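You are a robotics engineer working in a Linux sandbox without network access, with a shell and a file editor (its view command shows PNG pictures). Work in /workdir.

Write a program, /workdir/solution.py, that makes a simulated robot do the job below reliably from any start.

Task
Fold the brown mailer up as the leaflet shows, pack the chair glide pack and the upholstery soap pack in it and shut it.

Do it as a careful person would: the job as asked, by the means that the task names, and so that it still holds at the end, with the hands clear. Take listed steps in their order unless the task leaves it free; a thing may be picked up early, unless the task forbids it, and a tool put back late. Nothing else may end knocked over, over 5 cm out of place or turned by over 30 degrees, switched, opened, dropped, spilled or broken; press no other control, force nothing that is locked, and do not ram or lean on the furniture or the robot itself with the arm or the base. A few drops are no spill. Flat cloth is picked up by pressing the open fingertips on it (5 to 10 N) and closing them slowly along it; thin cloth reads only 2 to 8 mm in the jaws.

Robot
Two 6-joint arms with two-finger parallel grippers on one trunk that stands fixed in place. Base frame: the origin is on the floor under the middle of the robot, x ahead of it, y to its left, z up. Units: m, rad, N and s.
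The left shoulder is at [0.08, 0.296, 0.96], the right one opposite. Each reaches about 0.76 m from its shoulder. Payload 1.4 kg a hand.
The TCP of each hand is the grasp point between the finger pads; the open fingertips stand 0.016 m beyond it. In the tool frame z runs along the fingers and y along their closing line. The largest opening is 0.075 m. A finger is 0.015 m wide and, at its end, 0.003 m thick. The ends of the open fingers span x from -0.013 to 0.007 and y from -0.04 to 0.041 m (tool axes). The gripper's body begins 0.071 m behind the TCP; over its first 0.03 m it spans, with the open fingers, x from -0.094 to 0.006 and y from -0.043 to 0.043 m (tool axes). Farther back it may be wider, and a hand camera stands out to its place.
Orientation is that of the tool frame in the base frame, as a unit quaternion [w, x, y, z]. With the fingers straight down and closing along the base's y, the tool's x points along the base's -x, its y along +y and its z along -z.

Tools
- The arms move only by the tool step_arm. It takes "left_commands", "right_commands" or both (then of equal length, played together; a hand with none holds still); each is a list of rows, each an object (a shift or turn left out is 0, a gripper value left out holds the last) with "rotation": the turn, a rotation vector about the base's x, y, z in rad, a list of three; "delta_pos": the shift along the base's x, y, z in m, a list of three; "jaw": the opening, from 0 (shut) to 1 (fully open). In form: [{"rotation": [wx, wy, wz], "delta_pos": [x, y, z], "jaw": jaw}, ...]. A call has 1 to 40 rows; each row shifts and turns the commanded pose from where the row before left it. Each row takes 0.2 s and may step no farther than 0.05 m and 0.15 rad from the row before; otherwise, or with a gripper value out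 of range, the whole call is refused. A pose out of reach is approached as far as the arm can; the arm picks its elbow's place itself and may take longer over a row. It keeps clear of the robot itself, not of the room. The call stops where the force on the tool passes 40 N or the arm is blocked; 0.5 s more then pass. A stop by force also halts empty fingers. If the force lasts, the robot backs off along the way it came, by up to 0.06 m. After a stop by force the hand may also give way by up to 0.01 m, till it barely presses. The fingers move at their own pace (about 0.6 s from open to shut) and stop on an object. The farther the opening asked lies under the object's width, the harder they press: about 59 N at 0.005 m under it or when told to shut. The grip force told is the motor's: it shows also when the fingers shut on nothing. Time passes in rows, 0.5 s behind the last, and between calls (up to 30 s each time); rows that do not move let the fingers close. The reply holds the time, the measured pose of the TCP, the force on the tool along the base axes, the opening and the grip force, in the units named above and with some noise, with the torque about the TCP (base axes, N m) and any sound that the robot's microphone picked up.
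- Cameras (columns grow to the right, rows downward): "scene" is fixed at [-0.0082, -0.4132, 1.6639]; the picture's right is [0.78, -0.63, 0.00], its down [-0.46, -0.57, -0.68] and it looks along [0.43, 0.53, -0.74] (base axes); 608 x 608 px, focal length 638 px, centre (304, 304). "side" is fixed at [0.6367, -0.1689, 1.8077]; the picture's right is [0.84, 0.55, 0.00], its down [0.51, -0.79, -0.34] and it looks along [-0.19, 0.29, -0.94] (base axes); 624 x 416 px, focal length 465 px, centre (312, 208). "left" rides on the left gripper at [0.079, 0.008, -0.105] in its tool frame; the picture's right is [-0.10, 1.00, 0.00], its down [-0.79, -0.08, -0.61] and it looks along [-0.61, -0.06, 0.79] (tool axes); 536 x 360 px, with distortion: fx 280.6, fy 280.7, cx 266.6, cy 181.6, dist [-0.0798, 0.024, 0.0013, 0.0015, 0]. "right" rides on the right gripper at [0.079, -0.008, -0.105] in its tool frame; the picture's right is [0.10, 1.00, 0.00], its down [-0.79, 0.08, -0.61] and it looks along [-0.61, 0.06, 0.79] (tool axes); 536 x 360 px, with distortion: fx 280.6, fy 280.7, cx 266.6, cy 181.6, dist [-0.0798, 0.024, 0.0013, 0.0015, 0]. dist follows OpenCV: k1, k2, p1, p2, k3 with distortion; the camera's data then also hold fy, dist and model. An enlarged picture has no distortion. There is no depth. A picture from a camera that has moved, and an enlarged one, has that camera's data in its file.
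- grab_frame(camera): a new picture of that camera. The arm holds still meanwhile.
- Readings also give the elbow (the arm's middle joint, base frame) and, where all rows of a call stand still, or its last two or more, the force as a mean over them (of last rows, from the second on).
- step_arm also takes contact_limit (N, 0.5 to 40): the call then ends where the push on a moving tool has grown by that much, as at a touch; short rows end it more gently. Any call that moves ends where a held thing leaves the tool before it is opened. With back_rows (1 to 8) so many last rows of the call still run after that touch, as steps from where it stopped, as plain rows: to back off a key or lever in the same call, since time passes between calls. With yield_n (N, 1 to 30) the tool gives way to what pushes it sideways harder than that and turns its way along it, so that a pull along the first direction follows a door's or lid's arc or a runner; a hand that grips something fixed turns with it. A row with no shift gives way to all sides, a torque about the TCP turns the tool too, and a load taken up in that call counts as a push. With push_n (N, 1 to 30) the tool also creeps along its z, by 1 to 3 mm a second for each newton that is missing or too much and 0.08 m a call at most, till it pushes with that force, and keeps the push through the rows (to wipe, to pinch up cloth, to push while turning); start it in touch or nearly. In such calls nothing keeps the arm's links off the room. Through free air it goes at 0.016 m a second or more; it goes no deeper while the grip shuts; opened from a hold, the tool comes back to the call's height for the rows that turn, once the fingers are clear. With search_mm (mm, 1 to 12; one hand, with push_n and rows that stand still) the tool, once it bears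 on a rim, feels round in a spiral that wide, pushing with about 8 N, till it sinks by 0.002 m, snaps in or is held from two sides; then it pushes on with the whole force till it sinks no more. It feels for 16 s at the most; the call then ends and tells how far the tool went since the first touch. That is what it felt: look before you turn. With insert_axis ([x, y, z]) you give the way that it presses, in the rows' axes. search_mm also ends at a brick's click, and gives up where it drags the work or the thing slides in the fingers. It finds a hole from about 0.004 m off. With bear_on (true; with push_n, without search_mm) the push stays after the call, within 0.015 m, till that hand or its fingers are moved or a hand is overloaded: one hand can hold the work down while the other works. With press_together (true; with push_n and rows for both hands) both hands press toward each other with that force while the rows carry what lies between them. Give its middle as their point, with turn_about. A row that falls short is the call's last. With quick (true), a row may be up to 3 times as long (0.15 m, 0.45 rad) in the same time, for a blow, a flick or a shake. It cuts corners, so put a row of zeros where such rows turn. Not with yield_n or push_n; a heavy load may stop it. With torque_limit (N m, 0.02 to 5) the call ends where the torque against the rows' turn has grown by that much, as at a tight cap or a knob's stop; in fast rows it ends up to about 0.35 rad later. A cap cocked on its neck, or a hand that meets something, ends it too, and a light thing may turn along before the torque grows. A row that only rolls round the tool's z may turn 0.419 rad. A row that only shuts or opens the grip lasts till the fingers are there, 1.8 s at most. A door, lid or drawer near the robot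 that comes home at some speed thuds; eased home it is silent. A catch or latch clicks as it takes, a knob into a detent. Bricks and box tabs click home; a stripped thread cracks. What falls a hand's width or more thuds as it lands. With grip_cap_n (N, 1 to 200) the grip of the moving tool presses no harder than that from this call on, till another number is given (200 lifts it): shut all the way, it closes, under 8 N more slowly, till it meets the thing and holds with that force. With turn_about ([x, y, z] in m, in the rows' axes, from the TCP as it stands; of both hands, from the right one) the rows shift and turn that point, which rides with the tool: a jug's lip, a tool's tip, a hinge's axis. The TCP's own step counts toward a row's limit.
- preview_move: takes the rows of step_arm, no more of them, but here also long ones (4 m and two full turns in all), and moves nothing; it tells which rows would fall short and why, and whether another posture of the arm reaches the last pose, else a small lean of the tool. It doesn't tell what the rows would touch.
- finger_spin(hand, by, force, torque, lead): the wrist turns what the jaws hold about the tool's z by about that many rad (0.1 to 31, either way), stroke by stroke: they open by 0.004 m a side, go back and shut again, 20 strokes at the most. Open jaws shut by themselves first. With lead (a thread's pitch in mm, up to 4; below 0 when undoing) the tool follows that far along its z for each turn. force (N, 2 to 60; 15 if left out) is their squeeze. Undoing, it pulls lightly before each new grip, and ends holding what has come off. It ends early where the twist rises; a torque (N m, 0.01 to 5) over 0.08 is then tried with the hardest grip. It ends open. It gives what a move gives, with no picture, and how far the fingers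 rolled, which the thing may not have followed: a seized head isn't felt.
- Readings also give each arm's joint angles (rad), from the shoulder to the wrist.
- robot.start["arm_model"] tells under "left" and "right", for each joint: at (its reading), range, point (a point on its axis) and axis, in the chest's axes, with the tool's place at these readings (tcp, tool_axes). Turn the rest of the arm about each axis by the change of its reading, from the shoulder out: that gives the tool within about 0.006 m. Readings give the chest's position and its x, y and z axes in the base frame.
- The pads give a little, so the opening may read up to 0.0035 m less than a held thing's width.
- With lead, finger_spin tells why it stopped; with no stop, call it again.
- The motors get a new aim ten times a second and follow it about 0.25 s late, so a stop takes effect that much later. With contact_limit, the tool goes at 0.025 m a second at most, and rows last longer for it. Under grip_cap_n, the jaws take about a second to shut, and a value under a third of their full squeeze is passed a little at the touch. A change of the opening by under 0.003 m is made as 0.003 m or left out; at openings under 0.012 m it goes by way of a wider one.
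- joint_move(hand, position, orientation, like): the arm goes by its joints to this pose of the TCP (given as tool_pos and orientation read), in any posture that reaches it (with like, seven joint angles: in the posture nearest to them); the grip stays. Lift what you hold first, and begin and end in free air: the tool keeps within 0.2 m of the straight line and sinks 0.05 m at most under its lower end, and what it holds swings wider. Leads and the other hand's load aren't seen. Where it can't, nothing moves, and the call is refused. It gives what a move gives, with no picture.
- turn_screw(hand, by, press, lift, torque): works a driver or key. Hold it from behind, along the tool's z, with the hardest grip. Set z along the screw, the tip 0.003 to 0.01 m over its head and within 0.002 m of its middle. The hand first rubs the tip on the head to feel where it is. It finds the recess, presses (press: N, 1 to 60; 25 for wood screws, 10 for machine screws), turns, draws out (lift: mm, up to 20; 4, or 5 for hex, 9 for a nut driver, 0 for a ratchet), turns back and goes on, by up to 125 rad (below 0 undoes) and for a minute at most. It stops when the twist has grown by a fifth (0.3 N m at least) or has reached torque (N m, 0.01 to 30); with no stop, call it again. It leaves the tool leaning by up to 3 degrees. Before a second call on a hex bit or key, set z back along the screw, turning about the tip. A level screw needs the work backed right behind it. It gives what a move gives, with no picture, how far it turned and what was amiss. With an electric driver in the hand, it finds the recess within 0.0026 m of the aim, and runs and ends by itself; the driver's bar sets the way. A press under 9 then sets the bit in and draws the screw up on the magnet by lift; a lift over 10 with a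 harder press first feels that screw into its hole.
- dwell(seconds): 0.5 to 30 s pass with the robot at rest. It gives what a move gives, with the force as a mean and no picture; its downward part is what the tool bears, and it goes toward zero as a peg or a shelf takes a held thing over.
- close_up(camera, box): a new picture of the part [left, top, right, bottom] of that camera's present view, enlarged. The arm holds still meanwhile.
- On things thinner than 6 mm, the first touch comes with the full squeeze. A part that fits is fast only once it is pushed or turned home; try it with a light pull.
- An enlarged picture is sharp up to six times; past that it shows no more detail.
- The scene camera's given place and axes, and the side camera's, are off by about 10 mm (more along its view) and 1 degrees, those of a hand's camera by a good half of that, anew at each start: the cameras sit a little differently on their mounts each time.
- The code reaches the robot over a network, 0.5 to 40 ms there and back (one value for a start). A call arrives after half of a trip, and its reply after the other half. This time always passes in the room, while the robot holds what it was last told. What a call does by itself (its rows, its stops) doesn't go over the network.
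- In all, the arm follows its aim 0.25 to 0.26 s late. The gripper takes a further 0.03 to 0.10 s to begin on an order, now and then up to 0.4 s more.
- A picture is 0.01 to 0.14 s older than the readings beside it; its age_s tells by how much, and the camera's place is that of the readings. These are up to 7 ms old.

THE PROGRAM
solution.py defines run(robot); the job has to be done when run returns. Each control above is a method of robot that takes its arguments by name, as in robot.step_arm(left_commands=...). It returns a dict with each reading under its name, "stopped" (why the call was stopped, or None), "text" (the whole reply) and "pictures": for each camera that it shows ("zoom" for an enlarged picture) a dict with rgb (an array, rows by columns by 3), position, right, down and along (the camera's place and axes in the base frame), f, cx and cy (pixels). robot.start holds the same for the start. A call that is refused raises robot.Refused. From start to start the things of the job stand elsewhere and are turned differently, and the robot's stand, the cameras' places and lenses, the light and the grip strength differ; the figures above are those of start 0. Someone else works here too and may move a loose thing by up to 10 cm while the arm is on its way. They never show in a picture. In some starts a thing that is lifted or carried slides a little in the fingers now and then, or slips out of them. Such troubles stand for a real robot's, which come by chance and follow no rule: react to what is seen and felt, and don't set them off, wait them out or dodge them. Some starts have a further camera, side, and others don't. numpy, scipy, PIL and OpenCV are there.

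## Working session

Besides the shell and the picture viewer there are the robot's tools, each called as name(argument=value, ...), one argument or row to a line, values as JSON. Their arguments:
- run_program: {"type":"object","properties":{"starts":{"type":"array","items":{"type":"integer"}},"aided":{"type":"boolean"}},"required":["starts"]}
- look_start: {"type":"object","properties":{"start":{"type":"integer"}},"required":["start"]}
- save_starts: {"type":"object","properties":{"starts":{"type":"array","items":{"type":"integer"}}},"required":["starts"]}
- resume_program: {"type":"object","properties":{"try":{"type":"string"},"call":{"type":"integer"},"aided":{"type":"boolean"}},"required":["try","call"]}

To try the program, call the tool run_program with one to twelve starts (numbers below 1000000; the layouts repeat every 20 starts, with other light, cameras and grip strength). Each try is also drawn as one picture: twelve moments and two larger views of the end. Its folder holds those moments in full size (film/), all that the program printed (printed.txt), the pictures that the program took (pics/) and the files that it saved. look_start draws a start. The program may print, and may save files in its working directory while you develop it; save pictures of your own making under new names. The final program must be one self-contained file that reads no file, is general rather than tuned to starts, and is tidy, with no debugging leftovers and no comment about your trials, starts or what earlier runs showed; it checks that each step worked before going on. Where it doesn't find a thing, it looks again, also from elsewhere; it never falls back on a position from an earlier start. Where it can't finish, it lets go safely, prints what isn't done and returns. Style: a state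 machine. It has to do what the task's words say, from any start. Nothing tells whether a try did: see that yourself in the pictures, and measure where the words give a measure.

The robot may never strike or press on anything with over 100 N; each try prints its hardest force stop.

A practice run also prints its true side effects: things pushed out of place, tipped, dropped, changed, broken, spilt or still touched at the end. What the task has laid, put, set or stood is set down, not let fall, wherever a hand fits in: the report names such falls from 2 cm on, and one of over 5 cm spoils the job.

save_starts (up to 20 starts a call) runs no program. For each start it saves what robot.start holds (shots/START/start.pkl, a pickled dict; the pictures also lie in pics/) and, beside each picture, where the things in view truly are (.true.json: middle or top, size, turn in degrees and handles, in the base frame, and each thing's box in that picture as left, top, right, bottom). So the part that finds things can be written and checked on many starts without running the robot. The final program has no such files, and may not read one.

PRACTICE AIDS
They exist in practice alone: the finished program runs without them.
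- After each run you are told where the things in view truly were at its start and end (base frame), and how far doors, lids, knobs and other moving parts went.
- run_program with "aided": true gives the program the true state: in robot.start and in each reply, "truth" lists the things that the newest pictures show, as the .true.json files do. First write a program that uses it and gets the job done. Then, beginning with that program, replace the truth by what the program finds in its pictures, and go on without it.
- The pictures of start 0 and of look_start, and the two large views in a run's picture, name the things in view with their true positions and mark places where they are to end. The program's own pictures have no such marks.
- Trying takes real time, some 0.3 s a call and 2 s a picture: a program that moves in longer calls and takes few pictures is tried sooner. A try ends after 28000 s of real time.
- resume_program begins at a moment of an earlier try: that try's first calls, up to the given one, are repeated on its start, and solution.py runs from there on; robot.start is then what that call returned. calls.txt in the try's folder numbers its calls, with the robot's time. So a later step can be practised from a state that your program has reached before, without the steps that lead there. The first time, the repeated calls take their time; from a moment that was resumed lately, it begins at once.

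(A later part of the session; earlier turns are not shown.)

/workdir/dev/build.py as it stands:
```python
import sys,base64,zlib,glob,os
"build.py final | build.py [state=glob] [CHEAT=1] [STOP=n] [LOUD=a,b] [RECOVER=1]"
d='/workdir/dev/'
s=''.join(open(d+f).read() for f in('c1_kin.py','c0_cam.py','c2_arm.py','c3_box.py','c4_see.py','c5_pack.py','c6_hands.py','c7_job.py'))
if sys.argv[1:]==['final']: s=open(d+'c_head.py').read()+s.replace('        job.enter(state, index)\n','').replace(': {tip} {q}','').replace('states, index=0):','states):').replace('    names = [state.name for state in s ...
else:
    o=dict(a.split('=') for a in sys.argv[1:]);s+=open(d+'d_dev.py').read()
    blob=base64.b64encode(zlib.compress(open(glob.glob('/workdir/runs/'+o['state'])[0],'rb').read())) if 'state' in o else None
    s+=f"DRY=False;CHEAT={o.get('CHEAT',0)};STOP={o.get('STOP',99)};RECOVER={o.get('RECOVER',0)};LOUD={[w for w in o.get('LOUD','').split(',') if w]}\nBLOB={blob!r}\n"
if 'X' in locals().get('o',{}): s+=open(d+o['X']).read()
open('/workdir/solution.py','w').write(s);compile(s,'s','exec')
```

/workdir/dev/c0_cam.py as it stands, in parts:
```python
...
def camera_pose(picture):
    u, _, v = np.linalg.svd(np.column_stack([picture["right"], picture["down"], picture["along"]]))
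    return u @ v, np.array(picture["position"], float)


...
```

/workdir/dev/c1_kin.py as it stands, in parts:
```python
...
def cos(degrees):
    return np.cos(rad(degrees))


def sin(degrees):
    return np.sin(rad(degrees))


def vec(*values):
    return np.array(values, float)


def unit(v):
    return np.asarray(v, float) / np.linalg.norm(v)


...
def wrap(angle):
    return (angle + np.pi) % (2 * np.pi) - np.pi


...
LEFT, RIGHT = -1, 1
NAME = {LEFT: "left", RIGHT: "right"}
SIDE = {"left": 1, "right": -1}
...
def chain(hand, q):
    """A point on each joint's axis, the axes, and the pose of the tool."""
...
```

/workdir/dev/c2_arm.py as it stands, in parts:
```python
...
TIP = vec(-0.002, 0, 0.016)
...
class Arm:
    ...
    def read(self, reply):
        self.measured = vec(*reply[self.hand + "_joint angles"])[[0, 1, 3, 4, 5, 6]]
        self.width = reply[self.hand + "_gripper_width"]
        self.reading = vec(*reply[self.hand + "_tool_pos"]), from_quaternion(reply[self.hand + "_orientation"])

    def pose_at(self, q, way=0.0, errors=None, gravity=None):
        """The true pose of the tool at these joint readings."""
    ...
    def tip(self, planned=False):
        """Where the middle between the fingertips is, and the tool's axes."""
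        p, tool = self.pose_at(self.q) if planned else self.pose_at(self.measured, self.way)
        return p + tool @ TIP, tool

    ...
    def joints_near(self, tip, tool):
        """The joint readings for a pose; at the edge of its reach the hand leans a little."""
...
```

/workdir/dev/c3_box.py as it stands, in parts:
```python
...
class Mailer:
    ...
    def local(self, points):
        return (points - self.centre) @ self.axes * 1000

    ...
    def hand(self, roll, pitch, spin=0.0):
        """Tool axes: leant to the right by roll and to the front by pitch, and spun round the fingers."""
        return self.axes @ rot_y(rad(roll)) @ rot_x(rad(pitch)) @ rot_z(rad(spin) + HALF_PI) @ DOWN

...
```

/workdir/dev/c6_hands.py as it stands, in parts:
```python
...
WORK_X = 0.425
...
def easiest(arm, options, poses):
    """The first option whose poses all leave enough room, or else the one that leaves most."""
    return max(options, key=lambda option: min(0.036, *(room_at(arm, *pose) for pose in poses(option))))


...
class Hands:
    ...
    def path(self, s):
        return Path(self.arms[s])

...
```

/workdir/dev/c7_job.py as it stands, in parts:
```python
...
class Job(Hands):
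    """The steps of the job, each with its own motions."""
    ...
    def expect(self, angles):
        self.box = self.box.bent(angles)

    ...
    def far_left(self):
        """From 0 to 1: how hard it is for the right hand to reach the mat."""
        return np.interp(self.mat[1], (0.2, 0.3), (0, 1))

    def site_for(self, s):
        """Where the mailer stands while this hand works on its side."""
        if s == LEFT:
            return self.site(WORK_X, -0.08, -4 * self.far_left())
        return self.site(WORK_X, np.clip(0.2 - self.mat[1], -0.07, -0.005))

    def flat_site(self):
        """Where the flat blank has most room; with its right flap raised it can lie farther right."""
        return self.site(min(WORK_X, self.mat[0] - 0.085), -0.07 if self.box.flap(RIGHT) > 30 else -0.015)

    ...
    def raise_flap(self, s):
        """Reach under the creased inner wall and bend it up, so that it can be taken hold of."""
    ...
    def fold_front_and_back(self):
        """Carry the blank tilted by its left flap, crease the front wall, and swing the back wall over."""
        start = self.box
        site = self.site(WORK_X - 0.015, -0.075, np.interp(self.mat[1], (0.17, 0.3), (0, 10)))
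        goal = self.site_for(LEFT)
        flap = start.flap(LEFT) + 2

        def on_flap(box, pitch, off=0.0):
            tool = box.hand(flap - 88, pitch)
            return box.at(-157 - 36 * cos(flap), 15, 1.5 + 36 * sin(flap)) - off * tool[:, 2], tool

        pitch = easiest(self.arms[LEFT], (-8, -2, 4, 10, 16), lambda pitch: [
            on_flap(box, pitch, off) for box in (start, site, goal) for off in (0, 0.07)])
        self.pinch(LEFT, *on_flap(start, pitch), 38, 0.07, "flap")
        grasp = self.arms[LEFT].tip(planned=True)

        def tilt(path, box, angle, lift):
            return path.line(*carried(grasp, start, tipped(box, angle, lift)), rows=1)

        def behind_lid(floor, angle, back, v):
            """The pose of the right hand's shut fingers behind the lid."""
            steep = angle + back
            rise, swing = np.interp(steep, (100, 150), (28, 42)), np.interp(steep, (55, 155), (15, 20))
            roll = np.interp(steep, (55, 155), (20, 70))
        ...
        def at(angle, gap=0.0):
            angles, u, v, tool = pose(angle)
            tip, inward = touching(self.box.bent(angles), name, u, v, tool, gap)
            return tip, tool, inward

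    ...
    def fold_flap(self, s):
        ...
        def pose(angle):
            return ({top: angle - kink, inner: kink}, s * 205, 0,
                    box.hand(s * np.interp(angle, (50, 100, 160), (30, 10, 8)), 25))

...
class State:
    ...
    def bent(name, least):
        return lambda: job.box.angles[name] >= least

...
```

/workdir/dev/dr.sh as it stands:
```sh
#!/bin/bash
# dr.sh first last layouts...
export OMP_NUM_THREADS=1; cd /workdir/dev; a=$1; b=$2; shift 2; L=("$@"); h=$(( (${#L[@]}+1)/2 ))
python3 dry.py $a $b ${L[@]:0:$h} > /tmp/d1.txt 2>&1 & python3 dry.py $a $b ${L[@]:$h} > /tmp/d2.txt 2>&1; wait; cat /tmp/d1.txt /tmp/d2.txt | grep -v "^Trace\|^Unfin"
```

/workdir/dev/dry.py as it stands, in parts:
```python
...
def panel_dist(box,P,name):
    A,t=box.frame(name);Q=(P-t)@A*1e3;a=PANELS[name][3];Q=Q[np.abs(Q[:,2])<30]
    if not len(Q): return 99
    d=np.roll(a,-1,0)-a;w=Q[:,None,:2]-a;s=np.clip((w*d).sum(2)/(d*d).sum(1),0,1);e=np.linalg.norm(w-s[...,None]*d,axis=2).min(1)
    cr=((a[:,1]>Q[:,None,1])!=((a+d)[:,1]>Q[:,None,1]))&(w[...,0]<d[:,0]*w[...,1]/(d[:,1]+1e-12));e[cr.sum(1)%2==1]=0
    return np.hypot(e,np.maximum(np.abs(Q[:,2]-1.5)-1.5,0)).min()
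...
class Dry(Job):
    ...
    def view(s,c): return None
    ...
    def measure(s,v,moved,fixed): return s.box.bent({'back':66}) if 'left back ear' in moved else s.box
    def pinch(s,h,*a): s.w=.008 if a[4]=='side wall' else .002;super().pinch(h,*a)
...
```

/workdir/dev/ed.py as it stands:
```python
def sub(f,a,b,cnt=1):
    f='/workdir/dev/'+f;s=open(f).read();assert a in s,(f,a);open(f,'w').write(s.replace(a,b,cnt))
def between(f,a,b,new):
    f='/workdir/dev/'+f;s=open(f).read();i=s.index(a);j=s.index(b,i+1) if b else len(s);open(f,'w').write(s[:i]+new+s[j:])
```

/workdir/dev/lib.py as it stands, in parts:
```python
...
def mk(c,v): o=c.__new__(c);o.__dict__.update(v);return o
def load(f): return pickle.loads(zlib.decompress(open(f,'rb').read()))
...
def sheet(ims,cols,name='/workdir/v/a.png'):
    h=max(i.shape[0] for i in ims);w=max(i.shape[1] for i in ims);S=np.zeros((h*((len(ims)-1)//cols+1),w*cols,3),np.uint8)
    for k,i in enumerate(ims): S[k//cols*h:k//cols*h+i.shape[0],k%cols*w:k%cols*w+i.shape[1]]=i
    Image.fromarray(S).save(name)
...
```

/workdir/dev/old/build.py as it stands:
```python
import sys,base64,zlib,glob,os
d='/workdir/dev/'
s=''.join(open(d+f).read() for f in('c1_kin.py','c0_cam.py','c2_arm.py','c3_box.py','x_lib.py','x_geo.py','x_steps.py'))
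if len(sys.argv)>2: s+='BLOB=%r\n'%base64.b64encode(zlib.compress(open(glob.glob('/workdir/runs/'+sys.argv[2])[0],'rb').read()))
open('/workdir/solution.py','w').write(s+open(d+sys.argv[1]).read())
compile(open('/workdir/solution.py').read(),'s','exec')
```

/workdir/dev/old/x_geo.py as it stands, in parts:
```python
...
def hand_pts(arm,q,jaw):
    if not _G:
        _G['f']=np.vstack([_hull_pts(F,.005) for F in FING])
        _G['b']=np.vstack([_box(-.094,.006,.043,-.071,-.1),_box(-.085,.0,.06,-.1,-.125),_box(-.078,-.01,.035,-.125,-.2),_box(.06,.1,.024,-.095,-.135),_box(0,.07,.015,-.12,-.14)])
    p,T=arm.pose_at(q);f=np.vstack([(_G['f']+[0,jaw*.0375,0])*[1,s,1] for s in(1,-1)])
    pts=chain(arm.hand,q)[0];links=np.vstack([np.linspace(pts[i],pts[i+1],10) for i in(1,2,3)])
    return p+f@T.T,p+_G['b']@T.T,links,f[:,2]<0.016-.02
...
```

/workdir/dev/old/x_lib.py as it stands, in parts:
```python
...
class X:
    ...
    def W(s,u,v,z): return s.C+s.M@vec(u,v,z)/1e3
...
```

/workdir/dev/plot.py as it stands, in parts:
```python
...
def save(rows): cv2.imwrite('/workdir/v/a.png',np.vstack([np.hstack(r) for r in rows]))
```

resume_program(
  try="113_start66",
  call=127,
  aided=true,
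)

```text
start 66: the program ran to its end; ended at 364 s after 2 calls; force stops 0; side effects: none; picture: runs/114_start66/film.png
truly, at the start (base frame, m): brown mailer middle [0.311, 0.258, 0.741], turned -100.0 degrees; chair glide pack middle [0.517, -0.069, 0.749], turned 130.0 degrees; brown mailer inside top [0.315, 0.258, 0.743], turned -100.0 degrees; upholstery soap pack middle [0.504, -0.188, 0.749], turned 93.0 degrees; brown mailer back wall middle [0.398, 0.244, 0.741], turned to -0.0 degrees (shut 90.0, open 0.0); brown mailer left back ear middle [0.415, 0.357, 0.741], turned to 0.0 degrees (shut 90.0, open 0.0); brown mailer left outer wall middle [0.332, 0.382, 0.741], turned to -0.0 degrees (shut 90.0, open 0.0); brown mailer left wall top middle [0.337, 0.416, 0.741], turned to 0.0 degrees (shut 90.0, open 0.0); brown mailer front wall middle [0.224, 0.273, 0.741], turned to 0.0 degrees (shut 90.0, open 0.0); brown mailer left front ear middle [0.245, 0.386, 0.741], turned to -0.0 degrees (shut 90.0, open 0.0); brown mailer lid middle [0.483, 0.229, 0.741], turned to -0.0 degrees (shut 90.0, open 0.0); brown mailer left lid wing middle [0.501, 0.333, 0.741], turned to 0.0 degrees (shut 90.0, open 0.0); brown mailer left inner wall middle [0.343, 0.45, 0.741], turned to 0.0 degrees (shut 90.0, open 0.0); brown mailer right back ear middle [0.377, 0.131, 0.741], turned to 0.0 degrees (shut 90.0, open 0.0); brown mailer right outer wall middle [0.29, 0.135, 0.741], turned to -0.0 degrees (shut 90.0, open 0.0); brown mailer right front ear middle [0.206, 0.16, 0.741], turned to -0.0 degrees (shut 90.0, open 0.0)
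truly, at the end (base frame, m): brown mailer middle [0.3, 0.193, 0.741], turned -93.0 degrees; chair glide pack middle [0.517, -0.069, 0.749], turned 130.0 degrees; brown mailer inside top [0.304, 0.193, 0.743], turned -93.0 degrees; upholstery soap pack middle [0.504, -0.188, 0.749], turned 93.0 degrees; brown mailer left inner wall middle [0.309, 0.369, 0.779], turned to 1.4 degrees (shut 90.0, open 0.0); brown mailer left wall top middle [0.308, 0.351, 0.75], turned to 51.3 degrees (shut 90.0, open 0.0); brown mailer right inner wall middle [0.292, 0.011, 0.769], turned to 1.0 degrees (shut 90.0, open 0.0); brown mailer left outer wall middle [0.306, 0.318, 0.744], turned to 5.4 degrees (shut 90.0, open 0.0); brown mailer right wall top middle [0.293, 0.035, 0.744], turned to 45.8 degrees (shut 90.0, open 0.0); teal lint roller middle [0.4, 0.555, 0.832], turned -90.0 degrees; brown mailer right outer wall middle [0.294, 0.069, 0.742], turned to 0.0 degrees (shut 90.0, open 0.0); brown mailer left back ear middle [0.392, 0.304, 0.742], turned to 0.0 degrees (shut 90.0, open 0.0); brown mailer right back ear middle [0.381, 0.074, 0.742], turned to 0.0 degrees (shut 90.0, open 0.0); brown mailer left front ear middle [0.219, 0.312, 0.742], turned to 0.0 degrees (shut 90.0, open 0.0); white tray middle [0.285, -0.135, 0.752], turned -90.0 degrees; brown mailer right front ear middle [0.208, 0.083, 0.742], turned to 0.0 degrees (shut 90.0, open 0.0)
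truly, parts that move: brown mailer back wall turns from 90 (shut) to 0 (open) degrees: -0 at the start, -0 to -0 on the way, 0 at the end; brown mailer left back ear turns from 90 (shut) to 0 (open) degrees: 0 at the start, 0 to 0.1 on the way, 0 at the end; brown mailer left outer wall turns from 90 (shut) to 0 (open) degrees: -0 at the start, -0 to 6.5 on the way, 5.4 at the end; brown mailer left wall top turns from 90 (shut) to 0 (open) degrees: 0 at the start, -0.1 to 51.4 on the way, 51.3 at the end; brown mailer front wall turns from 90 (shut) to 0 (open) degrees: 0 at the start, 0 to 0.1 on the way, 0.1 at the end; brown mailer left front ear turns from 90 (shut) to 0 (open) degrees: -0 at the start, -0 to -0 on the way, 0 at the end; brown mailer lid turns from 90 (shut) to 0 (open) degrees: -0 at the start, -0 to -0 on the way, -0 at the end; brown mailer left lid wing turns from 90 (shut) to 0 (open) degrees: 0 at the start, 0 to 0 on the way, 0 at the end
start [-0.479  0.469  1.679  1.215  1.183 -0.59 ] [-0.003 -0.003 -0.002  0.003 -0.003 -0.   ] False
  stop stopped in row 6 (left hand): the arm was blocked (forearm on something outside); the commanded pose is now the measured one
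left 6 q [-0.654  0.648  1.669  1.199  1.044 -0.791] m-q [0. 0. 0. 0. 0. 0.] aim-q [-0.016  0.045 -0.008 -0.011 -0.037 -0.037] told-chain [-2.014 -0.951 11.641] d (2,1,7) True
  pinch 37.8 (-44,-2,62)
a motion was stopped: stopped in row 6 (left hand): the arm was blocked (forearm on something outside); the commanded pose is now the measured one
```

```bash
cd /workdir/runs; ls 114_start66/pics 114_start66/film | head -30; python3 -c "
from PIL import Image;import glob
f=sorted(glob.glob('114_start66/pics/*scene.png'))[-1];Image.open(f).resize((912,912)).save('/workdir/v/a.png')"
```

```text
114_start66/film:
00_0s.png
01_25s.png
02_49s.png
03_68s.png
04_91s.png
05_113s.png
06_155s.png
07_188s.png
08_223s.png
09_263s.png
10_325s.png
11_364s.png

114_start66/pics:
162_scene.json
162_scene.png
```

View /workdir/v/a.png

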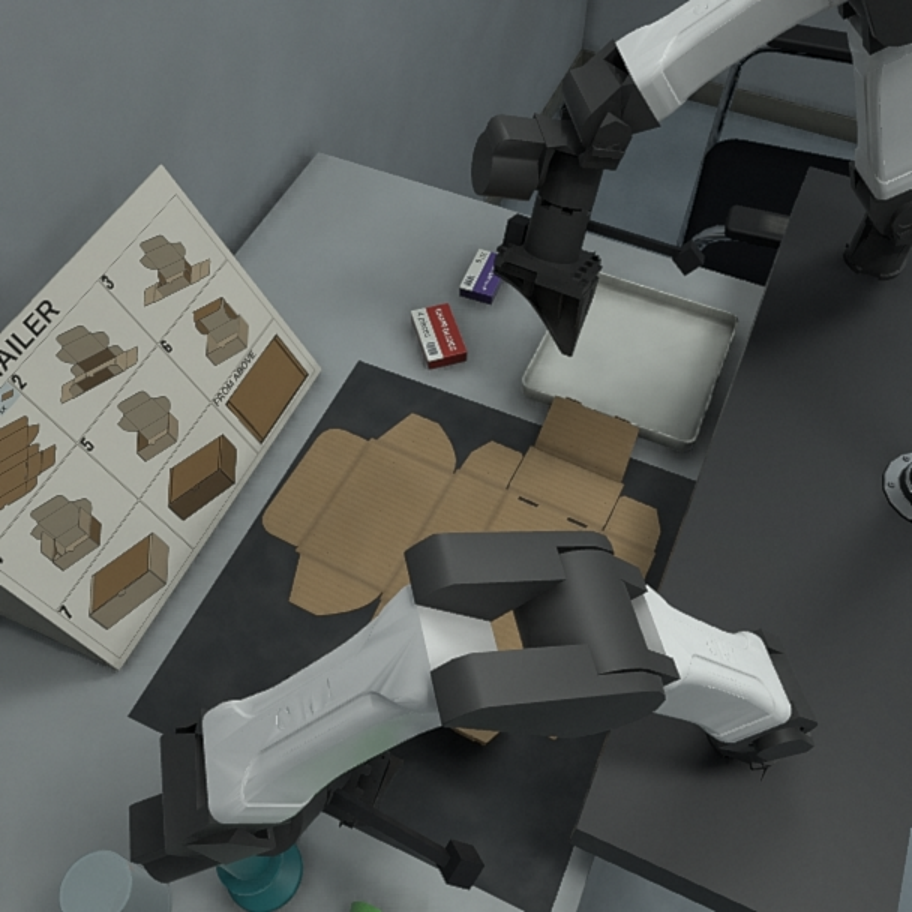

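```bash
cd /workdir/dev; diff <(sed -n '/def fold_front_and_back/,/def hold_front/p' ../runs/103_start46/solution.py) <(sed -n '/def fold_front_and_back/,/def hold_front/p' c7_job.py); cat dry.py; grep -h -A1 '^\[8\]' ../runs/103_*/printed.txt ../runs/0[89]*/printed.txt | grep pinch
```

```text
4c4,5
<         site = self.site(WORK_X, -0.075, 9 * self.far_left())
---
>         site = self.site(WORK_X - 0.015, -0.075, np.interp(self.mat[1], (0.17, 0.3), (0, 10)))
>         goal = self.site_for(LEFT)
12c13
<             on_flap(box, pitch, off) for box in (start, site) for off in (0, 0.07)])
---
>             on_flap(box, pitch, off) for box in (start, site, goal) for off in (0, 0.07)])
67d67
<         self.expect({"front": 29, "back": 81})
68a69,73
>         left = self.path(LEFT)
>         for f in parts(8):
>             tilt(left, site.toward(goal, f), 0, 0)
>         self.go(left.wait(1))
>         self.box = goal.bent({"front": 29, "back": 81})
import sys,pickle,os,traceback,numpy as np
exec(compile(open('/workdir/solution.py').read(),'solution.py','exec'));DRY=True
src=open('/workdir/dev/old/x_geo.py').read();FING=FINGER;exec(src[:src.index('def panel_dist')].replace("_box(.06,.1,.024,-.095,-.135)","_box(.063,.097,.018,-.092,-.128)"))
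LAY=pickle.load(open('/workdir/dev/layouts.pkl','rb'))
for k,m in zip(range(20,24),((.382,.294),(.52,.294),(.534,.098),(.534,.22))):
    l=LAY[0];d=vec(*m,.74)-l['mat'];LAY[k]=dict(C=l['C']+d,yaw=l['yaw'],mat=l['mat']+d,packs={n:dict(p,centre=p['centre']+d*[.3,1,0]) for n,p in l['packs'].items()}) if isinstance(LAY,dict) else None
def panel_dist(box,P,name):
    A,t=box.frame(name);Q=(P-t)@A*1e3;a=PANELS[name][3];Q=Q[np.abs(Q[:,2])<30]
    if not len(Q): return 99
    d=np.roll(a,-1,0)-a;w=Q[:,None,:2]-a;s=np.clip((w*d).sum(2)/(d*d).sum(1),0,1);e=np.linalg.norm(w-s[...,None]*d,axis=2).min(1)
    cr=((a[:,1]>Q[:,None,1])!=((a+d)[:,1]>Q[:,None,1]))&(w[...,0]<d[:,0]*w[...,1]/(d[:,1]+1e-12));e[cr.sum(1)%2==1]=0
    return np.hypot(e,np.maximum(np.abs(Q[:,2]-1.5)-1.5,0)).min()
def clearance(job,st,moving,free):
    H={h:hand_pts(job.arms[h],*st[h]) for h in st};o={};D=job.true_mat-[.534,.146,.74]
    l,r=H[LEFT],H[RIGHT];A=np.vstack(l[:2])[::2];B=np.vstack(r[:2])[::2];tb=cKDTree(B);q=lambda t,P:t.query(P,distance_upper_bound=.11)[0].min()
    o['hands']=1e3*min(q(tb,A),q(cKDTree(r[1]),l[1])-.015,q(tb,l[2])-.04,q(cKDTree(r[2]),A)-.04,q(cKDTree(r[2]),l[2])-.08)
    for s in moving:
        f,b,k,shaft=H[s];h=NAME[s][0];P=np.vstack([f,b]);qq=st[s][0]
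        o[h+':table']=1e3*(b[:,2].min()-.74);
        o[h+':plate']=1e3*np.hypot(np.maximum(P[:,0]-.17,0),np.maximum(np.abs(P[:,2]-.87)-.02,0)).min()
        cyl=lambda P:np.hypot(np.maximum(np.linalg.norm((P-D)[:,:2]-[.55,.455],axis=1)-np.where(P[:,2]<.83,.034,.022),0),np.maximum(P[:,2]-.923,0)).min()
        o[h+':roller']=1e3*cyl(P);o[h+':armroller']=1e3*(cyl(k)-.04);Q=P-D
        o[h+':tray']=1e3*np.linalg.norm(np.maximum(np.abs(Q-[.435,-.235,.752])-[.108,.108,.013],0),axis=1).min()+8
        Z=Q[(Q[:,1]>-.05)&(Q[:,2]<1.02)];o[h+':leaflet']=1e3*(((Z-[.75,0,.74])@[-.87,0,.5]).min(initial=1))
        for p in job.packs:
            t=job.lay['packs'][p.name]
            if not p.packed and not job.state.startswith('pack'): o[h+':pack']=min(o.get(h+':pack',99),8+1e3*np.linalg.norm(np.maximum(np.abs((P-t['centre'])@rot_z(rad(t['yaw'])))-p.size/2,0),axis=1).min())
        if free and job.box is not None and job.holding.get(LEFT)!='flap':
            for n in PANELS: o[h+'~'+n]=panel_dist(job.box,P,n)+6
    return o
import inspect
BAD={}
_jn=Arm.joints_near
def jn(a,tip,tool):
    fr=sys._getframe(1)
    try: q=_jn(a,tip,tool);m=np.degrees(np.linalg.norm(turn_of(a.pose_at(q)[1]@tool.T)))
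    except Unfinished: q=a.q;m=99
    if m>.5:
        while fr.f_code.co_name in('line','swing','travel','swivel','come_to','backed_out','pinch','tilt','<genexpr>','follow'): fr=fr.f_back
        k=f'[{job.i}]{fr.f_code.co_name[:6]}:{fr.f_lineno}:{a.hand[0]}';BAD[k]=max(BAD.get(k,0),m)
    return q
Arm.joints_near=jn
ERR=pickle.load(open('/workdir/dev/errs.pkl','rb'))
class Mock:
    class Refused(Exception): pass
    def __init__(s,n): s.start=pickle.load(open(f'/workdir/shots/{n%20}/start.pkl','rb'));s.t=0
    def __getattr__(s,n):
        def f(**k):
            s.t+=.5+.2*len(k.get('left_commands',k.get('right_commands',[])))+k.get('seconds',0);r={'stopped':None,'heard':'click'}
            for a in s.job.arms.values():
                q=a.q;h=a.hand;r[h+'_joint angles']=[q[0],q[1],0,*q[2:]];r[h+'_gripper_width']=max(a.jaw*.075,s.job.w);r[h+'_tool_pos']=[0,0,0];r[h+'_orientation']=[1,0,0,0]
            return r
        return f
class Dry(Job):
    w=.002;free=False
    def enter(s,state,i):
        if i>=LAST: raise Halt
        s.state=state.name;s.i=i;s.w=.002
    def find(s):
        s.found=True
        s.fly(*(s.path(h).grip(0).travel(*s.standby(h)) for h in s.arms));s.box=Mailer(s.lay['C'],rot_z(rad(s.lay['yaw'])));s.mat=s.true_mat;s.sight_blank(3)
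    def sight_blank(s,n):
        for h in s.arms:
            for p in s.viewpoints(h,n): s.fly(s.path(h).travel(*p))
            s.fly(s.path(h).travel(*s.standby(h)))
    def view(s,c): return None
    def lies_inside(s,p,u,roll): s.fly(s.path(RIGHT).line(s.box.at(u,-6,105),s.box.hand(roll,31)).grip(75,2));p.centre=s.box.at(u,0,12);p.yaw=s.box.yaw+HALF_PI;return True
    def turn_pack(s,p):
        print('turn',p.name);super().turn_pack(p);t=s.lay['packs'][p.name];h=arm_root('right')-p.centre;off=np.degrees(wrap(2*(np.arctan2(h[1],h[0])-rad(t['yaw'])))/2);t['yaw']+=np.sign(off)*30
    def measure(s,v,moved,fixed): return s.box.bent({'back':66}) if 'left back ear' in moved else s.box
    def pinch(s,h,*a): s.w=.008 if a[4]=='side wall' else .002;super().pinch(h,*a)
    def pick(s,p):
        t=s.lay['packs'][p.name];s.w=p.size[1]
        def loc(*a): p.centre,p.yaw=vec(*t['centre']),rad(t['yaw']);return True
        p.locate=loc;p.fit=1;l=super().pick(p);s.W.setdefault(s.i,{})['lean']=-l if l>36 else 99;return l
    def fly(s,*p,**k): s.free=True;super().fly(*p,**k);s.free=False
    def go(s,*paths,**k):
        st={h:(a.q,a.jaw) for h,a in s.arms.items()};n=max(len(p.rows) for p in paths);side={a:h for h,a in s.arms.items()};W=s.W.setdefault(s.i,{})
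        for j in list(range(1,n,3))+[n-1] if s.i>=FIRST else():
            for p in paths:
                if p.rows: st[side[p.arm]]=p.rows[min(j,len(p.rows)-1)][:2]
            for key,v in clearance(s,st,[side[p.arm] for p in paths],s.free).items(): W[key]=min(W.get(key,1e9),v)
        super().go(*paths,**k)
    def recover(s): traceback.print_exc(limit=-3);raise Halt
FIRST,LAST=int(sys.argv[1]),int(sys.argv[2])
for n in map(int,sys.argv[3:]):
    e,n=divmod(n,100);m=Mock(n);job=Dry(m);m.job=job;job.lay=LAY[n]
    for h,a in job.arms.items(): a.errors=ERR[(e*7+n)%len(ERR)][h] if e else a.errors
    job.W={};job.true_mat=job.lay['mat']
    try: work(job,make_states(job))
    except Halt: pass
    print(e,n,job.true_mat[:2],round(m.t),'s',' '.join(f'[{i}] '+' '.join(f'{k}={v:.0f}' for k,v in W.items() if v<12) for i,W in job.W.items() if min(W.values(),default=99)<12),'|',' '.join(f'{k}={v:.0f}' for k,v in BAD.items()),flush=True);BAD.clear()
  pinch 2.1 (1,-0,1)
  pinch 2.1 (1,-0,0)
  pinch 2.2 (0,1,-0)
  pinch 2.0 (1,-1,0)
  pinch 2.0 (1,-1,2)
  pinch 2.1 (1,-1,1)
  pinch 2.2 (1,-0,1)
  pinch 2.2 (-0,0,1)
  pinch 2.2 (-1,0,-0)
  pinch 2.2 (-0,-0,0)
  pinch 2.1 (1,-2,-1)
  pinch 2.0 (1,-0,0)
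  pinch 2.0 (2,-1,0)
  pinch 1.9 (1,-1,-1)
  pinch 2.3 (-13,8,18)
  pinch 2.2 (-13,11,15)
  pinch 2.2 (-13,14,14)
  pinch 2.5 (-13,11,20)
  pinch 2.1 (-11,11,15)
  pinch 2.3 (-11,15,13)
  pinch 2.4 (-17,15,20)
  pinch 2.2 (-13,9,15)
  pinch 2.5 (-16,10,21)
  pinch 2.4 (-14,9,19)
```

```bash
cd /workdir/dev; cat > t1.py <<'E'
exec(open('lib.py').read())
q=vec(-0.654,0.648,1.669,1.199,1.044,-0.791);pts,ax,p,T=chain('left',q);print(pts,p,T)
for r,st in (('113_start66',127),('113_start64',114),('113_start67',121),('113_start75',113),('113_start77',107),('113_start71',121),('113_start73',131),('113_start79',117)):
    d=pickle.load(open(f'../runs/{r}/{st}.state','rb'));arm=mk(Arm,d['arms'][LEFT]);start=mk(Mailer,d['box']);j=Job.__new__(Job);j.box=start;j.mat=d['mat']
    flap=start.flap(LEFT)+2
    def on_flap(box,pitch,off=0.):
        tool=box.hand(flap-88,pitch);return box.at(-157-36*cos(flap),15,1.5+36*sin(flap))-off*tool[:,2],tool
    site=j.site(WORK_X-.015,-.075,np.interp(j.mat[1],(.17,.3),(0,10)));goal=j.site_for(LEFT);old=j.site(WORK_X,-.075,9*j.far_left())
    out=[]
    for boxes in((start,site,goal),(start,old)):
        pitch=easiest(arm,(-8,-2,4,10,16),lambda pitch:[on_flap(b,pitch,off) for b in boxes for off in(0,.07)]);out.append(pitch)
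    qq=arm.joints_near(*on_flap(start,out[0],.07));w=chain('left',qq)[0][4];q0=arm.joints_near(*on_flap(start,out[0]));w0=chain('left',q0)[0][4]
    print(r,round(flap),out,'box-mat',(start.centre-j.mat)[:2],'wrist-roller',w-(j.mat+[.016,.309,.183]),w0-(j.mat+[.016,.309,.183]),qq)
E
python3 t1.py; sed -n 1,40p old/x_geo.py
```

```text
[[0.06  0.3   0.96 ]
 [0.076 0.312 0.96 ]
 [0.202 0.409 1.17 ]
 [0.377 0.543 1.048]
 [0.356 0.527 0.979]
 [0.356 0.527 0.979]] [0.321 0.429 0.842] [[-0.997  0.053  0.055]
 [ 0.01   0.806 -0.591]
 [-0.076 -0.589 -0.805]]
113_start66 50 [4, 4] box-mat [-0.084 -0.055] wrist-roller [-0.042 -0.025  0.045] [-0.039 -0.068 -0.011] [-0.667  0.674  1.675  1.2    1.021 -0.821]
113_start64 55 [4, 4] box-mat [-0.084 -0.063] wrist-roller [-0.062 -0.051  0.06 ] [-0.057 -0.089  0.001] [-0.63   0.537  1.83   1.082  1.064 -0.689]
113_start67 47 [-2, -2] box-mat [-0.095 -0.061] wrist-roller [-0.062 -0.018  0.03 ] [-0.061 -0.064 -0.023] [-0.318  0.881  1.341  1.143  0.886 -0.358]
113_start75 55 [4, 4] box-mat [-0.083 -0.054] wrist-roller [-0.069 -0.047  0.057] [-0.063 -0.084 -0.001] [-0.588  0.61   1.694  1.079  1.059 -0.613]
113_start77 59 [10, 10] box-mat [-0.084 -0.056] wrist-roller [-0.099 -0.065  0.071] [-0.086 -0.099  0.011] [-0.702  0.6    1.67   1.07   1.059 -0.653]
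113_start71 57 [-2, -2] box-mat [-0.083 -0.061] wrist-roller [-0.026 -0.055  0.065] [-0.028 -0.091  0.005] [-0.354  0.851  1.272  1.279  1.005 -0.441]
113_start73 57 [-8, -8] box-mat [-0.083 -0.058] wrist-roller [-0.025 -0.071  0.065] [-0.034 -0.106  0.005] [-0.367  0.673  1.599  1.138  1.144 -0.451]
113_start79 55 [-2, -2] box-mat [-0.083 -0.057] wrist-roller [-0.054 -0.044  0.054] [-0.054 -0.083 -0.005] [-0.51   0.483  1.944  1.036  1.06  -0.497]
# ---- clearance checks (dev only)
from scipy.spatial import ConvexHull,cKDTree
def _hull_pts(V,step):
    V=np.array(V,float);h=ConvexHull(V);P=[]
    for a,b,c in V[h.simplices]:
        n=int(max(np.linalg.norm(a-b),np.linalg.norm(a-c),np.linalg.norm(b-c))/step)+1
        P+=[a+(b-a)*i/n+(c-a)*j/n for i in range(n+1) for j in range(n+1-i)]
    P=np.array(P);_,k=np.unique((P/(step*.7)).round(),axis=0,return_index=True);return np.vstack([P[k],V])
def _box(x0,x1,y,z0,z1,step=.012): return _hull_pts([(a,b,c) for a in(x0,x1) for b in(-y,y) for c in(z0,z1)],step)
_G={}
def hand_pts(arm,q,jaw):
    if not _G:
        _G['f']=np.vstack([_hull_pts(F,.005) for F in FING])
        _G['b']=np.vstack([_box(-.094,.006,.043,-.071,-.1),_box(-.085,.0,.06,-.1,-.125),_box(-.078,-.01,.035,-.125,-.2),_box(.06,.1,.024,-.095,-.135),_box(0,.07,.015,-.12,-.14)])
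    p,T=arm.pose_at(q);f=np.vstack([(_G['f']+[0,jaw*.0375,0])*[1,s,1] for s in(1,-1)])
    pts=chain(arm.hand,q)[0];links=np.vstack([np.linspace(pts[i],pts[i+1],10) for i in(1,2,3)])
    return p+f@T.T,p+_G['b']@T.T,links,f[:,2]<0.016-.02
def panel_dist(x,P,ang,name):
    A,t=panel_frame(name,ang);Q=(((P-x.C)@x.M)*1e3-t)@A;poly=PANELS[name][3]
    a=poly;d=np.roll(poly,-1,0)-a;w=Q[:,None,:2]-a;s=np.clip((w*d).sum(2)/(d*d).sum(1),0,1);e=np.linalg.norm(w-s[...,None]*d,axis=2).min(1)
    cr=((a[:,1]>Q[:,None,1])!=((a+d)[:,1]>Q[:,None,1]))&(w[...,0]<d[:,0]*w[...,1]/(d[:,1]+1e-12));e[cr.sum(1)%2==1]=0
    return np.hypot(e,np.maximum(np.abs(Q[:,2]-1.5)-1.5,0)).min()
def clearance(x,st,ang=None):
    "st: {hand:(q,jaw)} -> dict of clearances in mm"
    H={h:hand_pts(x.arms[h],*st[h]) for h in st};o={}
    l,r=H['left'],H['right'];A=np.vstack(l[:2]);B=np.vstack(r[:2]);tb=cKDTree(B)
    o['hands']=1e3*min(tb.query(A)[0].min(),cKDTree(r[1]).query(l[1])[0].min()-.02,tb.query(l[2])[0].min()-.04,cKDTree(r[2]).query(A)[0].min()-.04,cKDTree(r[2]).query(l[2])[0].min()-.08)
    for h,(f,b,k,shaft) in H.items():
        o[h[0]+':table']=1e3*(b[:,2].min()-.74);P=np.vstack([f,b]);o[h[0]+':joint']=300*joint_margin(st[h][0])
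        o[h[0]+':plate']=1e3*np.hypot(np.maximum(P[:,0]-.17,0),np.maximum(np.abs(P[:,2]-.87)-.02,0)).min()
        D=getattr(x,'shift',vec(0,0,0));cyl=lambda P:np.hypot(np.maximum(np.linalg.norm((P-D)[:,:2]-[.55,.455],axis=1)-.034,0),np.maximum(P[:,2]-.923,0)).min()
        o[h[0]+':roller']=1e3*min(cyl(P),cyl(k)-.04);Q=P-D
        o[h[0]+':tray']=1e3*np.linalg.norm(np.maximum(np.abs(Q-[.435,-.235,.752])-[.108,.108,.013],0),axis=1).min()+8
        o[h[0]+':leaflet']=1e3*(((Q-[.75,0,.74])@[-.87,0,.5]).min())
        for n in PANELS if ang else():
            o[h[0]+'b:'+n]=panel_dist(x,b,ang,n);o[h[0]+'f:'+n]=panel_dist(x,f[shaft],ang,n)+8
    return o
def check(x,paths,ang=None,lim=14):
    st={h:(a.q,a.jaw) for h,a in x.arms.items()};w={};n=max(len(p.rows) for p in paths)
    for k in list(range(0,n,3))+[n-1]:
```

```bash
cd /workdir/dev; cat > t2.py <<'E'
exec(open('lib.py').read())
for r in sorted(glob.glob('../runs/103_*')+glob.glob('../runs/113_*')):
    S=sorted((int(os.path.basename(f)[:-6]),f) for f in glob.glob(r+'/*.state'));o=[]
    D=[pickle.load(open(f,'rb')) for _,f in S[:16]]
    for a,b in zip(D,D[1:]):
        if a['state'].startswith(('lay','make room')):
            j=Job.__new__(Job);j.box=mk(Mailer,a['box']);j.mat=a['mat'];g=j.flat_site();e=mk(Mailer,b['box'])
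            f=lambda x:'(%.0f,%.0f,%.0f)'%(*(x.centre-g.centre)[:2]*1e3,np.degrees(wrap(x.yaw-g.yaw)))
            o.append(a['state'][0]+f(j.box)+'>'+f(e))
    print(r[8:],' '.join(o))
E
python3 t2.py
```

```text
103_start41 l(14,11,22)>(5,-0,6) l(5,-0,6)>(3,-1,2) m(3,55,2)>(1,15,2)
103_start42 l(-51,1,-5)>(-6,-1,-1) m(-7,50,-0)>(-2,15,0)
103_start44 l(-37,48,-3)>(-4,9,-0) m(-6,64,0)>(-1,22,0) m(-1,22,0)>(-0,11,0)
103_start46 l(11,27,-10)>(3,10,-2) m(2,60,-2)>(1,22,-2) m(1,22,-2)>(1,12,-2)
103_start47 l(29,63,9)>(6,13,3) m(6,66,3)>(2,20,3) m(2,20,3)>(1,9,3)
103_start48 l(-1,17,8)>(-1,1,2) m(-2,59,1)>(1,15,2)
103_start51 l(-9,-28,-22)>(-4,-0,-5) l(-5,-0,-5)>(-0,1,-2) m(-1,56,-2)>(2,15,-2)
103_start53 l(-49,23,4)>(-5,4,1) m(-5,60,1)>(-1,13,1)
103_start57 l(-18,9,19)>(-4,-1,6) l(-4,-1,6)>(-2,-1,4) m(-2,60,4)>(-0,18,4) m(-0,18,4)>(0,9,4)
103_start58 l(-1,10,30)>(3,-5,5) l(3,-5,5)>(1,-2,2) m(0,50,2)>(1,15,2)
103_start60 l(-5,11,-27)>(-9,3,-9) l(-9,3,-9)>(-3,2,-4) l(-0,-0,-5)>(1,1,-2) m(1,57,-2)>(1,18,-2) m(1,18,-2)>(1,9,-2)
103_start70 l(-39,-18,-0)>(-7,-4,-1) m(-7,54,-1)>(-3,20,-1) m(-3,20,-1)>(-1,12,-1)
113_start62 l(-56,-2,-5)>(-6,-3,-1) m(-4,53,-0)>(-2,16,0)
113_start64 l(-34,54,-2)>(-3,8,-1) m(-7,57,-0)>(-1,17,-0) m(-1,17,-0)>(-0,7,-0)
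113_start66 l(14,28,-10)>(3,8,-3) m(-0,60,-3)>(1,26,-3) m(1,26,-3)>(0,15,-3)
113_start67 l(29,64,9)>(7,14,3) m(6,66,3)>(2,21,4) m(2,21,4)>(0,9,4)
113_start71 l(-9,-28,-22)>(-4,-2,-6) l(-4,-2,-6)>(-1,1,-1) m(-2,56,-1)>(1,17,-1) m(1,17,-1)>(1,9,-1)
113_start72 l(14,-8,-6)>(1,-1,-0) m(1,47,-0)>(-1,14,0)
113_start73 l(-45,23,4)>(-5,4,1) m(-9,61,2)>(-4,18,2) m(-4,18,2)>(-2,8,2)
113_start75 l(19,62,35)>(8,6,10) l(8,6,10)>(1,-1,3) m(1,52,3)>(1,16,3)
113_start76 l(-1,43,15)>(3,4,2) m(3,61,2)>(3,16,2) m(3,16,2)>(2,7,2)
113_start77 l(-18,10,19)>(0,-1,3) m(-0,56,3)>(0,15,3)
113_start79 l(20,-20,20)>(4,-8,4) m(3,47,4)>(2,13,5)
113_start80 l(-3,9,-27)>(-9,4,-10) l(-9,4,-10)>(-7,3,-7) l(-7,3,-7)>(-6,2,-5) l(-6,2,-5)>(-5,2,-5)
```

```bash
cd /workdir/dev; cat > t3.py <<'E'
exec(open('lib.py').read())
ims=[]
def over(p,qs):
    A,t=camera_pose(p);im=cv2.resize(p['rgb'],None,fx=3,fy=3,interpolation=cv2.INTER_CUBIC)
    def px(P): Q=(P-t)@A;return ((Q[...,:2]/Q[...,2:]*p['f']+[p['cx'],p['cy']])*3)
    for h,q in qs.items():
        pts,ax,P,T=chain(h,q);w=pts[4];a=ax[4]*SIDE[h];up=unit(pts[3]-w);b=np.cross(a,up)
        for d in(0.03,0.06,0.09):
            c=np.array([w+a*d+.03*(np.cos(x)*up+np.sin(x)*b) for x in np.linspace(0,6.3,30)]);cv2.polylines(im,[px(c).astype(np.int32)],True,(255,0,0),1)
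        cv2.polylines(im,[px(np.vstack([pts[2:5],P,P+T@TIP])).astype(np.int32)],False,(0,255,0),1)
        x,y=px(w).astype(int);ims.append(im[max(0,y-250):y+300,max(0,x-250):x+250].copy())
d=pickle.load(open('../runs/113_start66/127.state','rb'))
p=json.load(open('../runs/114_start66/pics/162_scene.json'));p['rgb']=np.array(Image.open('../runs/114_start66/pics/162_scene.png'))[...,:3].copy()
over(p,{'right':d['arms'][RIGHT]['measured'],'left':vec(-0.654,0.648,1.669,1.199,1.044,-0.791)})
for n in(3,7):
    s=pickle.load(open(f'../shots/{n}/start.pkl','rb'))
    over(s['pictures']['scene'],{h:vec(*s[h+'_joint angles'])[[0,1,3,4,5,6]] for h in('left','right')})
sheet([i for i in ims if i.size],3)
E
python3 t3.py
```

```text
(no output)
```

View /workdir/v/a.png

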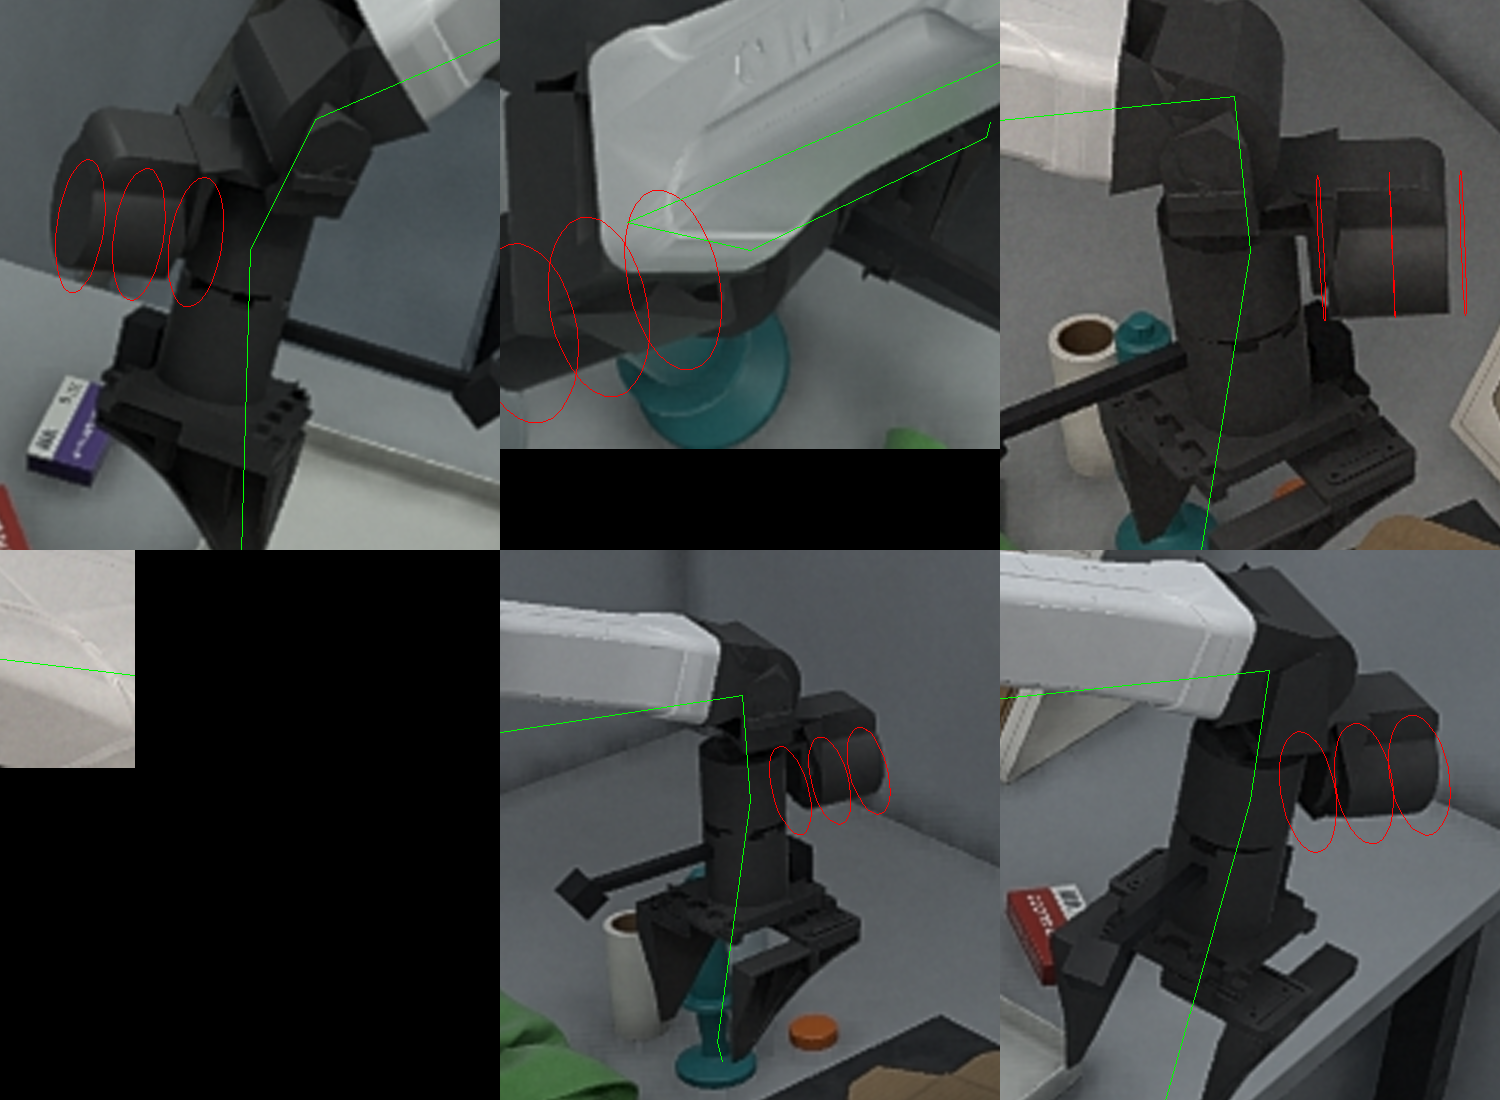

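```bash
cd /workdir/dev; python3 - <<'E'
from ed import *
sub('dry.py',"def clearance(job,st,moving,free):\n    H={h:hand_pts(job.arms[h],*st[h]) for h in st}","""def hand_pts2(arm,q,jaw):
    f,b,k,sh=hand_pts(arm,q,jaw);pts,ax,P,T=chain(arm.hand,q);w=pts[4];a=ax[4]*SIDE[arm.hand];up=unit(pts[3]-w);c=np.cross(a,up)
    M=np.array([w+a*d+r*(np.cos(x)*up*(1.6 if np.cos(x)>0 else 1)+np.sin(x)*c) for d,r in((.03,.03),(.045,.03),(.06,.03),(.075,.03),(.09,.03),(.09,.015)) for x in np.linspace(0,6.3,16)])
    return f,np.vstack([b,M+arm.pose_at(q)[0]-P]),k,sh
def clearance(job,st,moving,free):
    H={h:hand_pts2(job.arms[h],*st[h]) for h in st}""")
sub('dry.py',"    def measure(s,v,moved,fixed): return","    def raise_flap(s,h):\n        super().raise_flap(h);s.expect({NAME[h]+' top':float(os.environ.get('FLAP',55))})\n    def measure(s,v,moved,fixed): return")
sub('dry.py',"if v<12) for i,W in job.W.items() if min(W.values(),default=99)<12)","if v<(25 if 'roller' in k else 12)) for i,W in job.W.items() if any(v<(25 if 'roller' in k else 12) for k,v in W.items()))")
E
python3 build.py; time FLAP=46 ./dr.sh 0 26 0 1 2 3 6 7 9 10 11 17
```

```text
0 0 [0.434 0.246] 628 s [8] l:roller=0 l:armroller=9 [11] l:roller=3 | 
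0 1 [0.482 0.246] 632 s [8] l:roller=0 | 
0 2 [0.382 0.194] 627 s [8] l:roller=0 l:armroller=6 [11] l:roller=13 l:armroller=20 [13] l:roller=25 | 
0 3 [0.382 0.098] 635 s [8] l:roller=0 l:armroller=-2 [11] l:roller=13 l:armroller=20 [13] l:roller=25 | 
0 6 [0.382 0.246] 631 s [8] l:roller=0 l:armroller=20 [11] l:roller=11 [13] l:roller=16 | 
0 7 [0.534 0.15 ] 627 s [8] l:roller=0 l:armroller=21 | 
0 9 [0.534 0.146] 629 s [8] l:roller=0 l:armroller=21 | 
0 10 [0.486 0.294] 638 s [8] l:table=-1 l:roller=0 [10] l:plate=10 | 
0 11 [0.482 0.194] 626 s [8] l:roller=0 l:armroller=4 | 
0 17 [0.434 0.294] 631 s [8] l:table=-1 l:roller=0 l:armroller=22 [10] l:plate=10 [11] l:roller=9 | 
real	2m6.287s
user	3m59.590s
sys	0m1.896s
```

```bash
cd /workdir/dev; python3 - <<'E'
from ed import *
sub('c7_job.py',"""        flap = start.flap(LEFT) + 2

        def on_flap(box, pitch, off=0.0):
            tool = box.hand(flap - 88, pitch)
            return box.at(-157 - 36 * cos(flap), 15, 1.5 + 36 * sin(flap)) - off * tool[:, 2], tool

        pitch = easiest(self.arms[LEFT], (-8, -2, 4, 10, 16), lambda pitch: [
            on_flap(box, pitch, off) for box in (start, site, goal) for off in (0, 0.07)])
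        self.pinch(LEFT, *on_flap(start, pitch), 38, 0.07, "flap")
        grasp = self.arms[LEFT].tip(planned=True)
""","""        flap = max(start.flap(LEFT), 66)

        def on_flap(box, pitch, off=0.0, angle=flap):
            \"\"\"The flap is held steeper than it rests, which keeps the wrist over the mat.\"\"\"
            tool = box.hand(flap - 88, pitch)
            return box.at(-157 - 36 * cos(angle), 15, 1.5 + 36 * sin(angle)) - off * tool[:, 2], tool

        pitch = easiest(self.arms[LEFT], (-2, 4, 10, 16), lambda pitch: [
            on_flap(box, pitch, off) for box in (start, site, goal) for off in (0, 0.05)])
        self.pinch(LEFT, *on_flap(start, pitch, angle=(flap + start.flap(LEFT)) / 2), 58, 0.05, "flap")
        grasp = on_flap(start, pitch)
""")
sub('c7_job.py',"box.hand(s * np.interp(angle, (50, 100, 160), (30, 10, 8)), 25))","box.hand(s * np.interp(angle, (50, 100, 160), (24, 10, 8)), 25))")
sub('dry.py',"if free and job.box is not None and job.holding.get(LEFT)!='flap':","if job.holding.get(LEFT)=='flap' and s==RIGHT:\n            for bk in range(40,160,15):\n                for n in('left wing','lid','left back ear'): o['l~'+n]=min(o.get('l~'+n,99),panel_dist(job.box.bent({'back':bk}),np.vstack(H[LEFT][:2]),n) if abs(st[LEFT][0]-job.arms[LEFT].q).max()==0 and job.flat_now() else 99)\n        if free and job.box is not None and job.holding.get(LEFT)!='flap':")
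sub('dry.py',"    def view(s,c): return None","    def flat_now(s): return s.box.local(s.arms[LEFT].tip(planned=True)[0])[2]<38\n    def view(s,c): return None")
E
python3 build.py; time FLAP=46 ./dr.sh 8 14 0 1 2 3 6 7 9 10 11 17
```

```text
0 0 [0.434 0.246] 628 s [11] l:roller=24 | 
0 1 [0.482 0.246] 632 s  | 
0 2 [0.382 0.194] 625 s [13] l:roller=25 | 
0 3 [0.382 0.098] 633 s [13] l:roller=25 | 
0 6 [0.382 0.246] 630 s [11] l:roller=24 [13] l:roller=16 | 
0 7 [0.534 0.15 ] 625 s  | 
0 9 [0.534 0.146] 628 s  | 
0 10 [0.486 0.294] 637 s [10] l:plate=10 | 
0 11 [0.482 0.194] 624 s  | 
0 17 [0.434 0.294] 630 s [10] l:plate=10 [11] l:roller=21 | 
real	1m46.840s
user	3m25.921s
sys	0m2.254s
```

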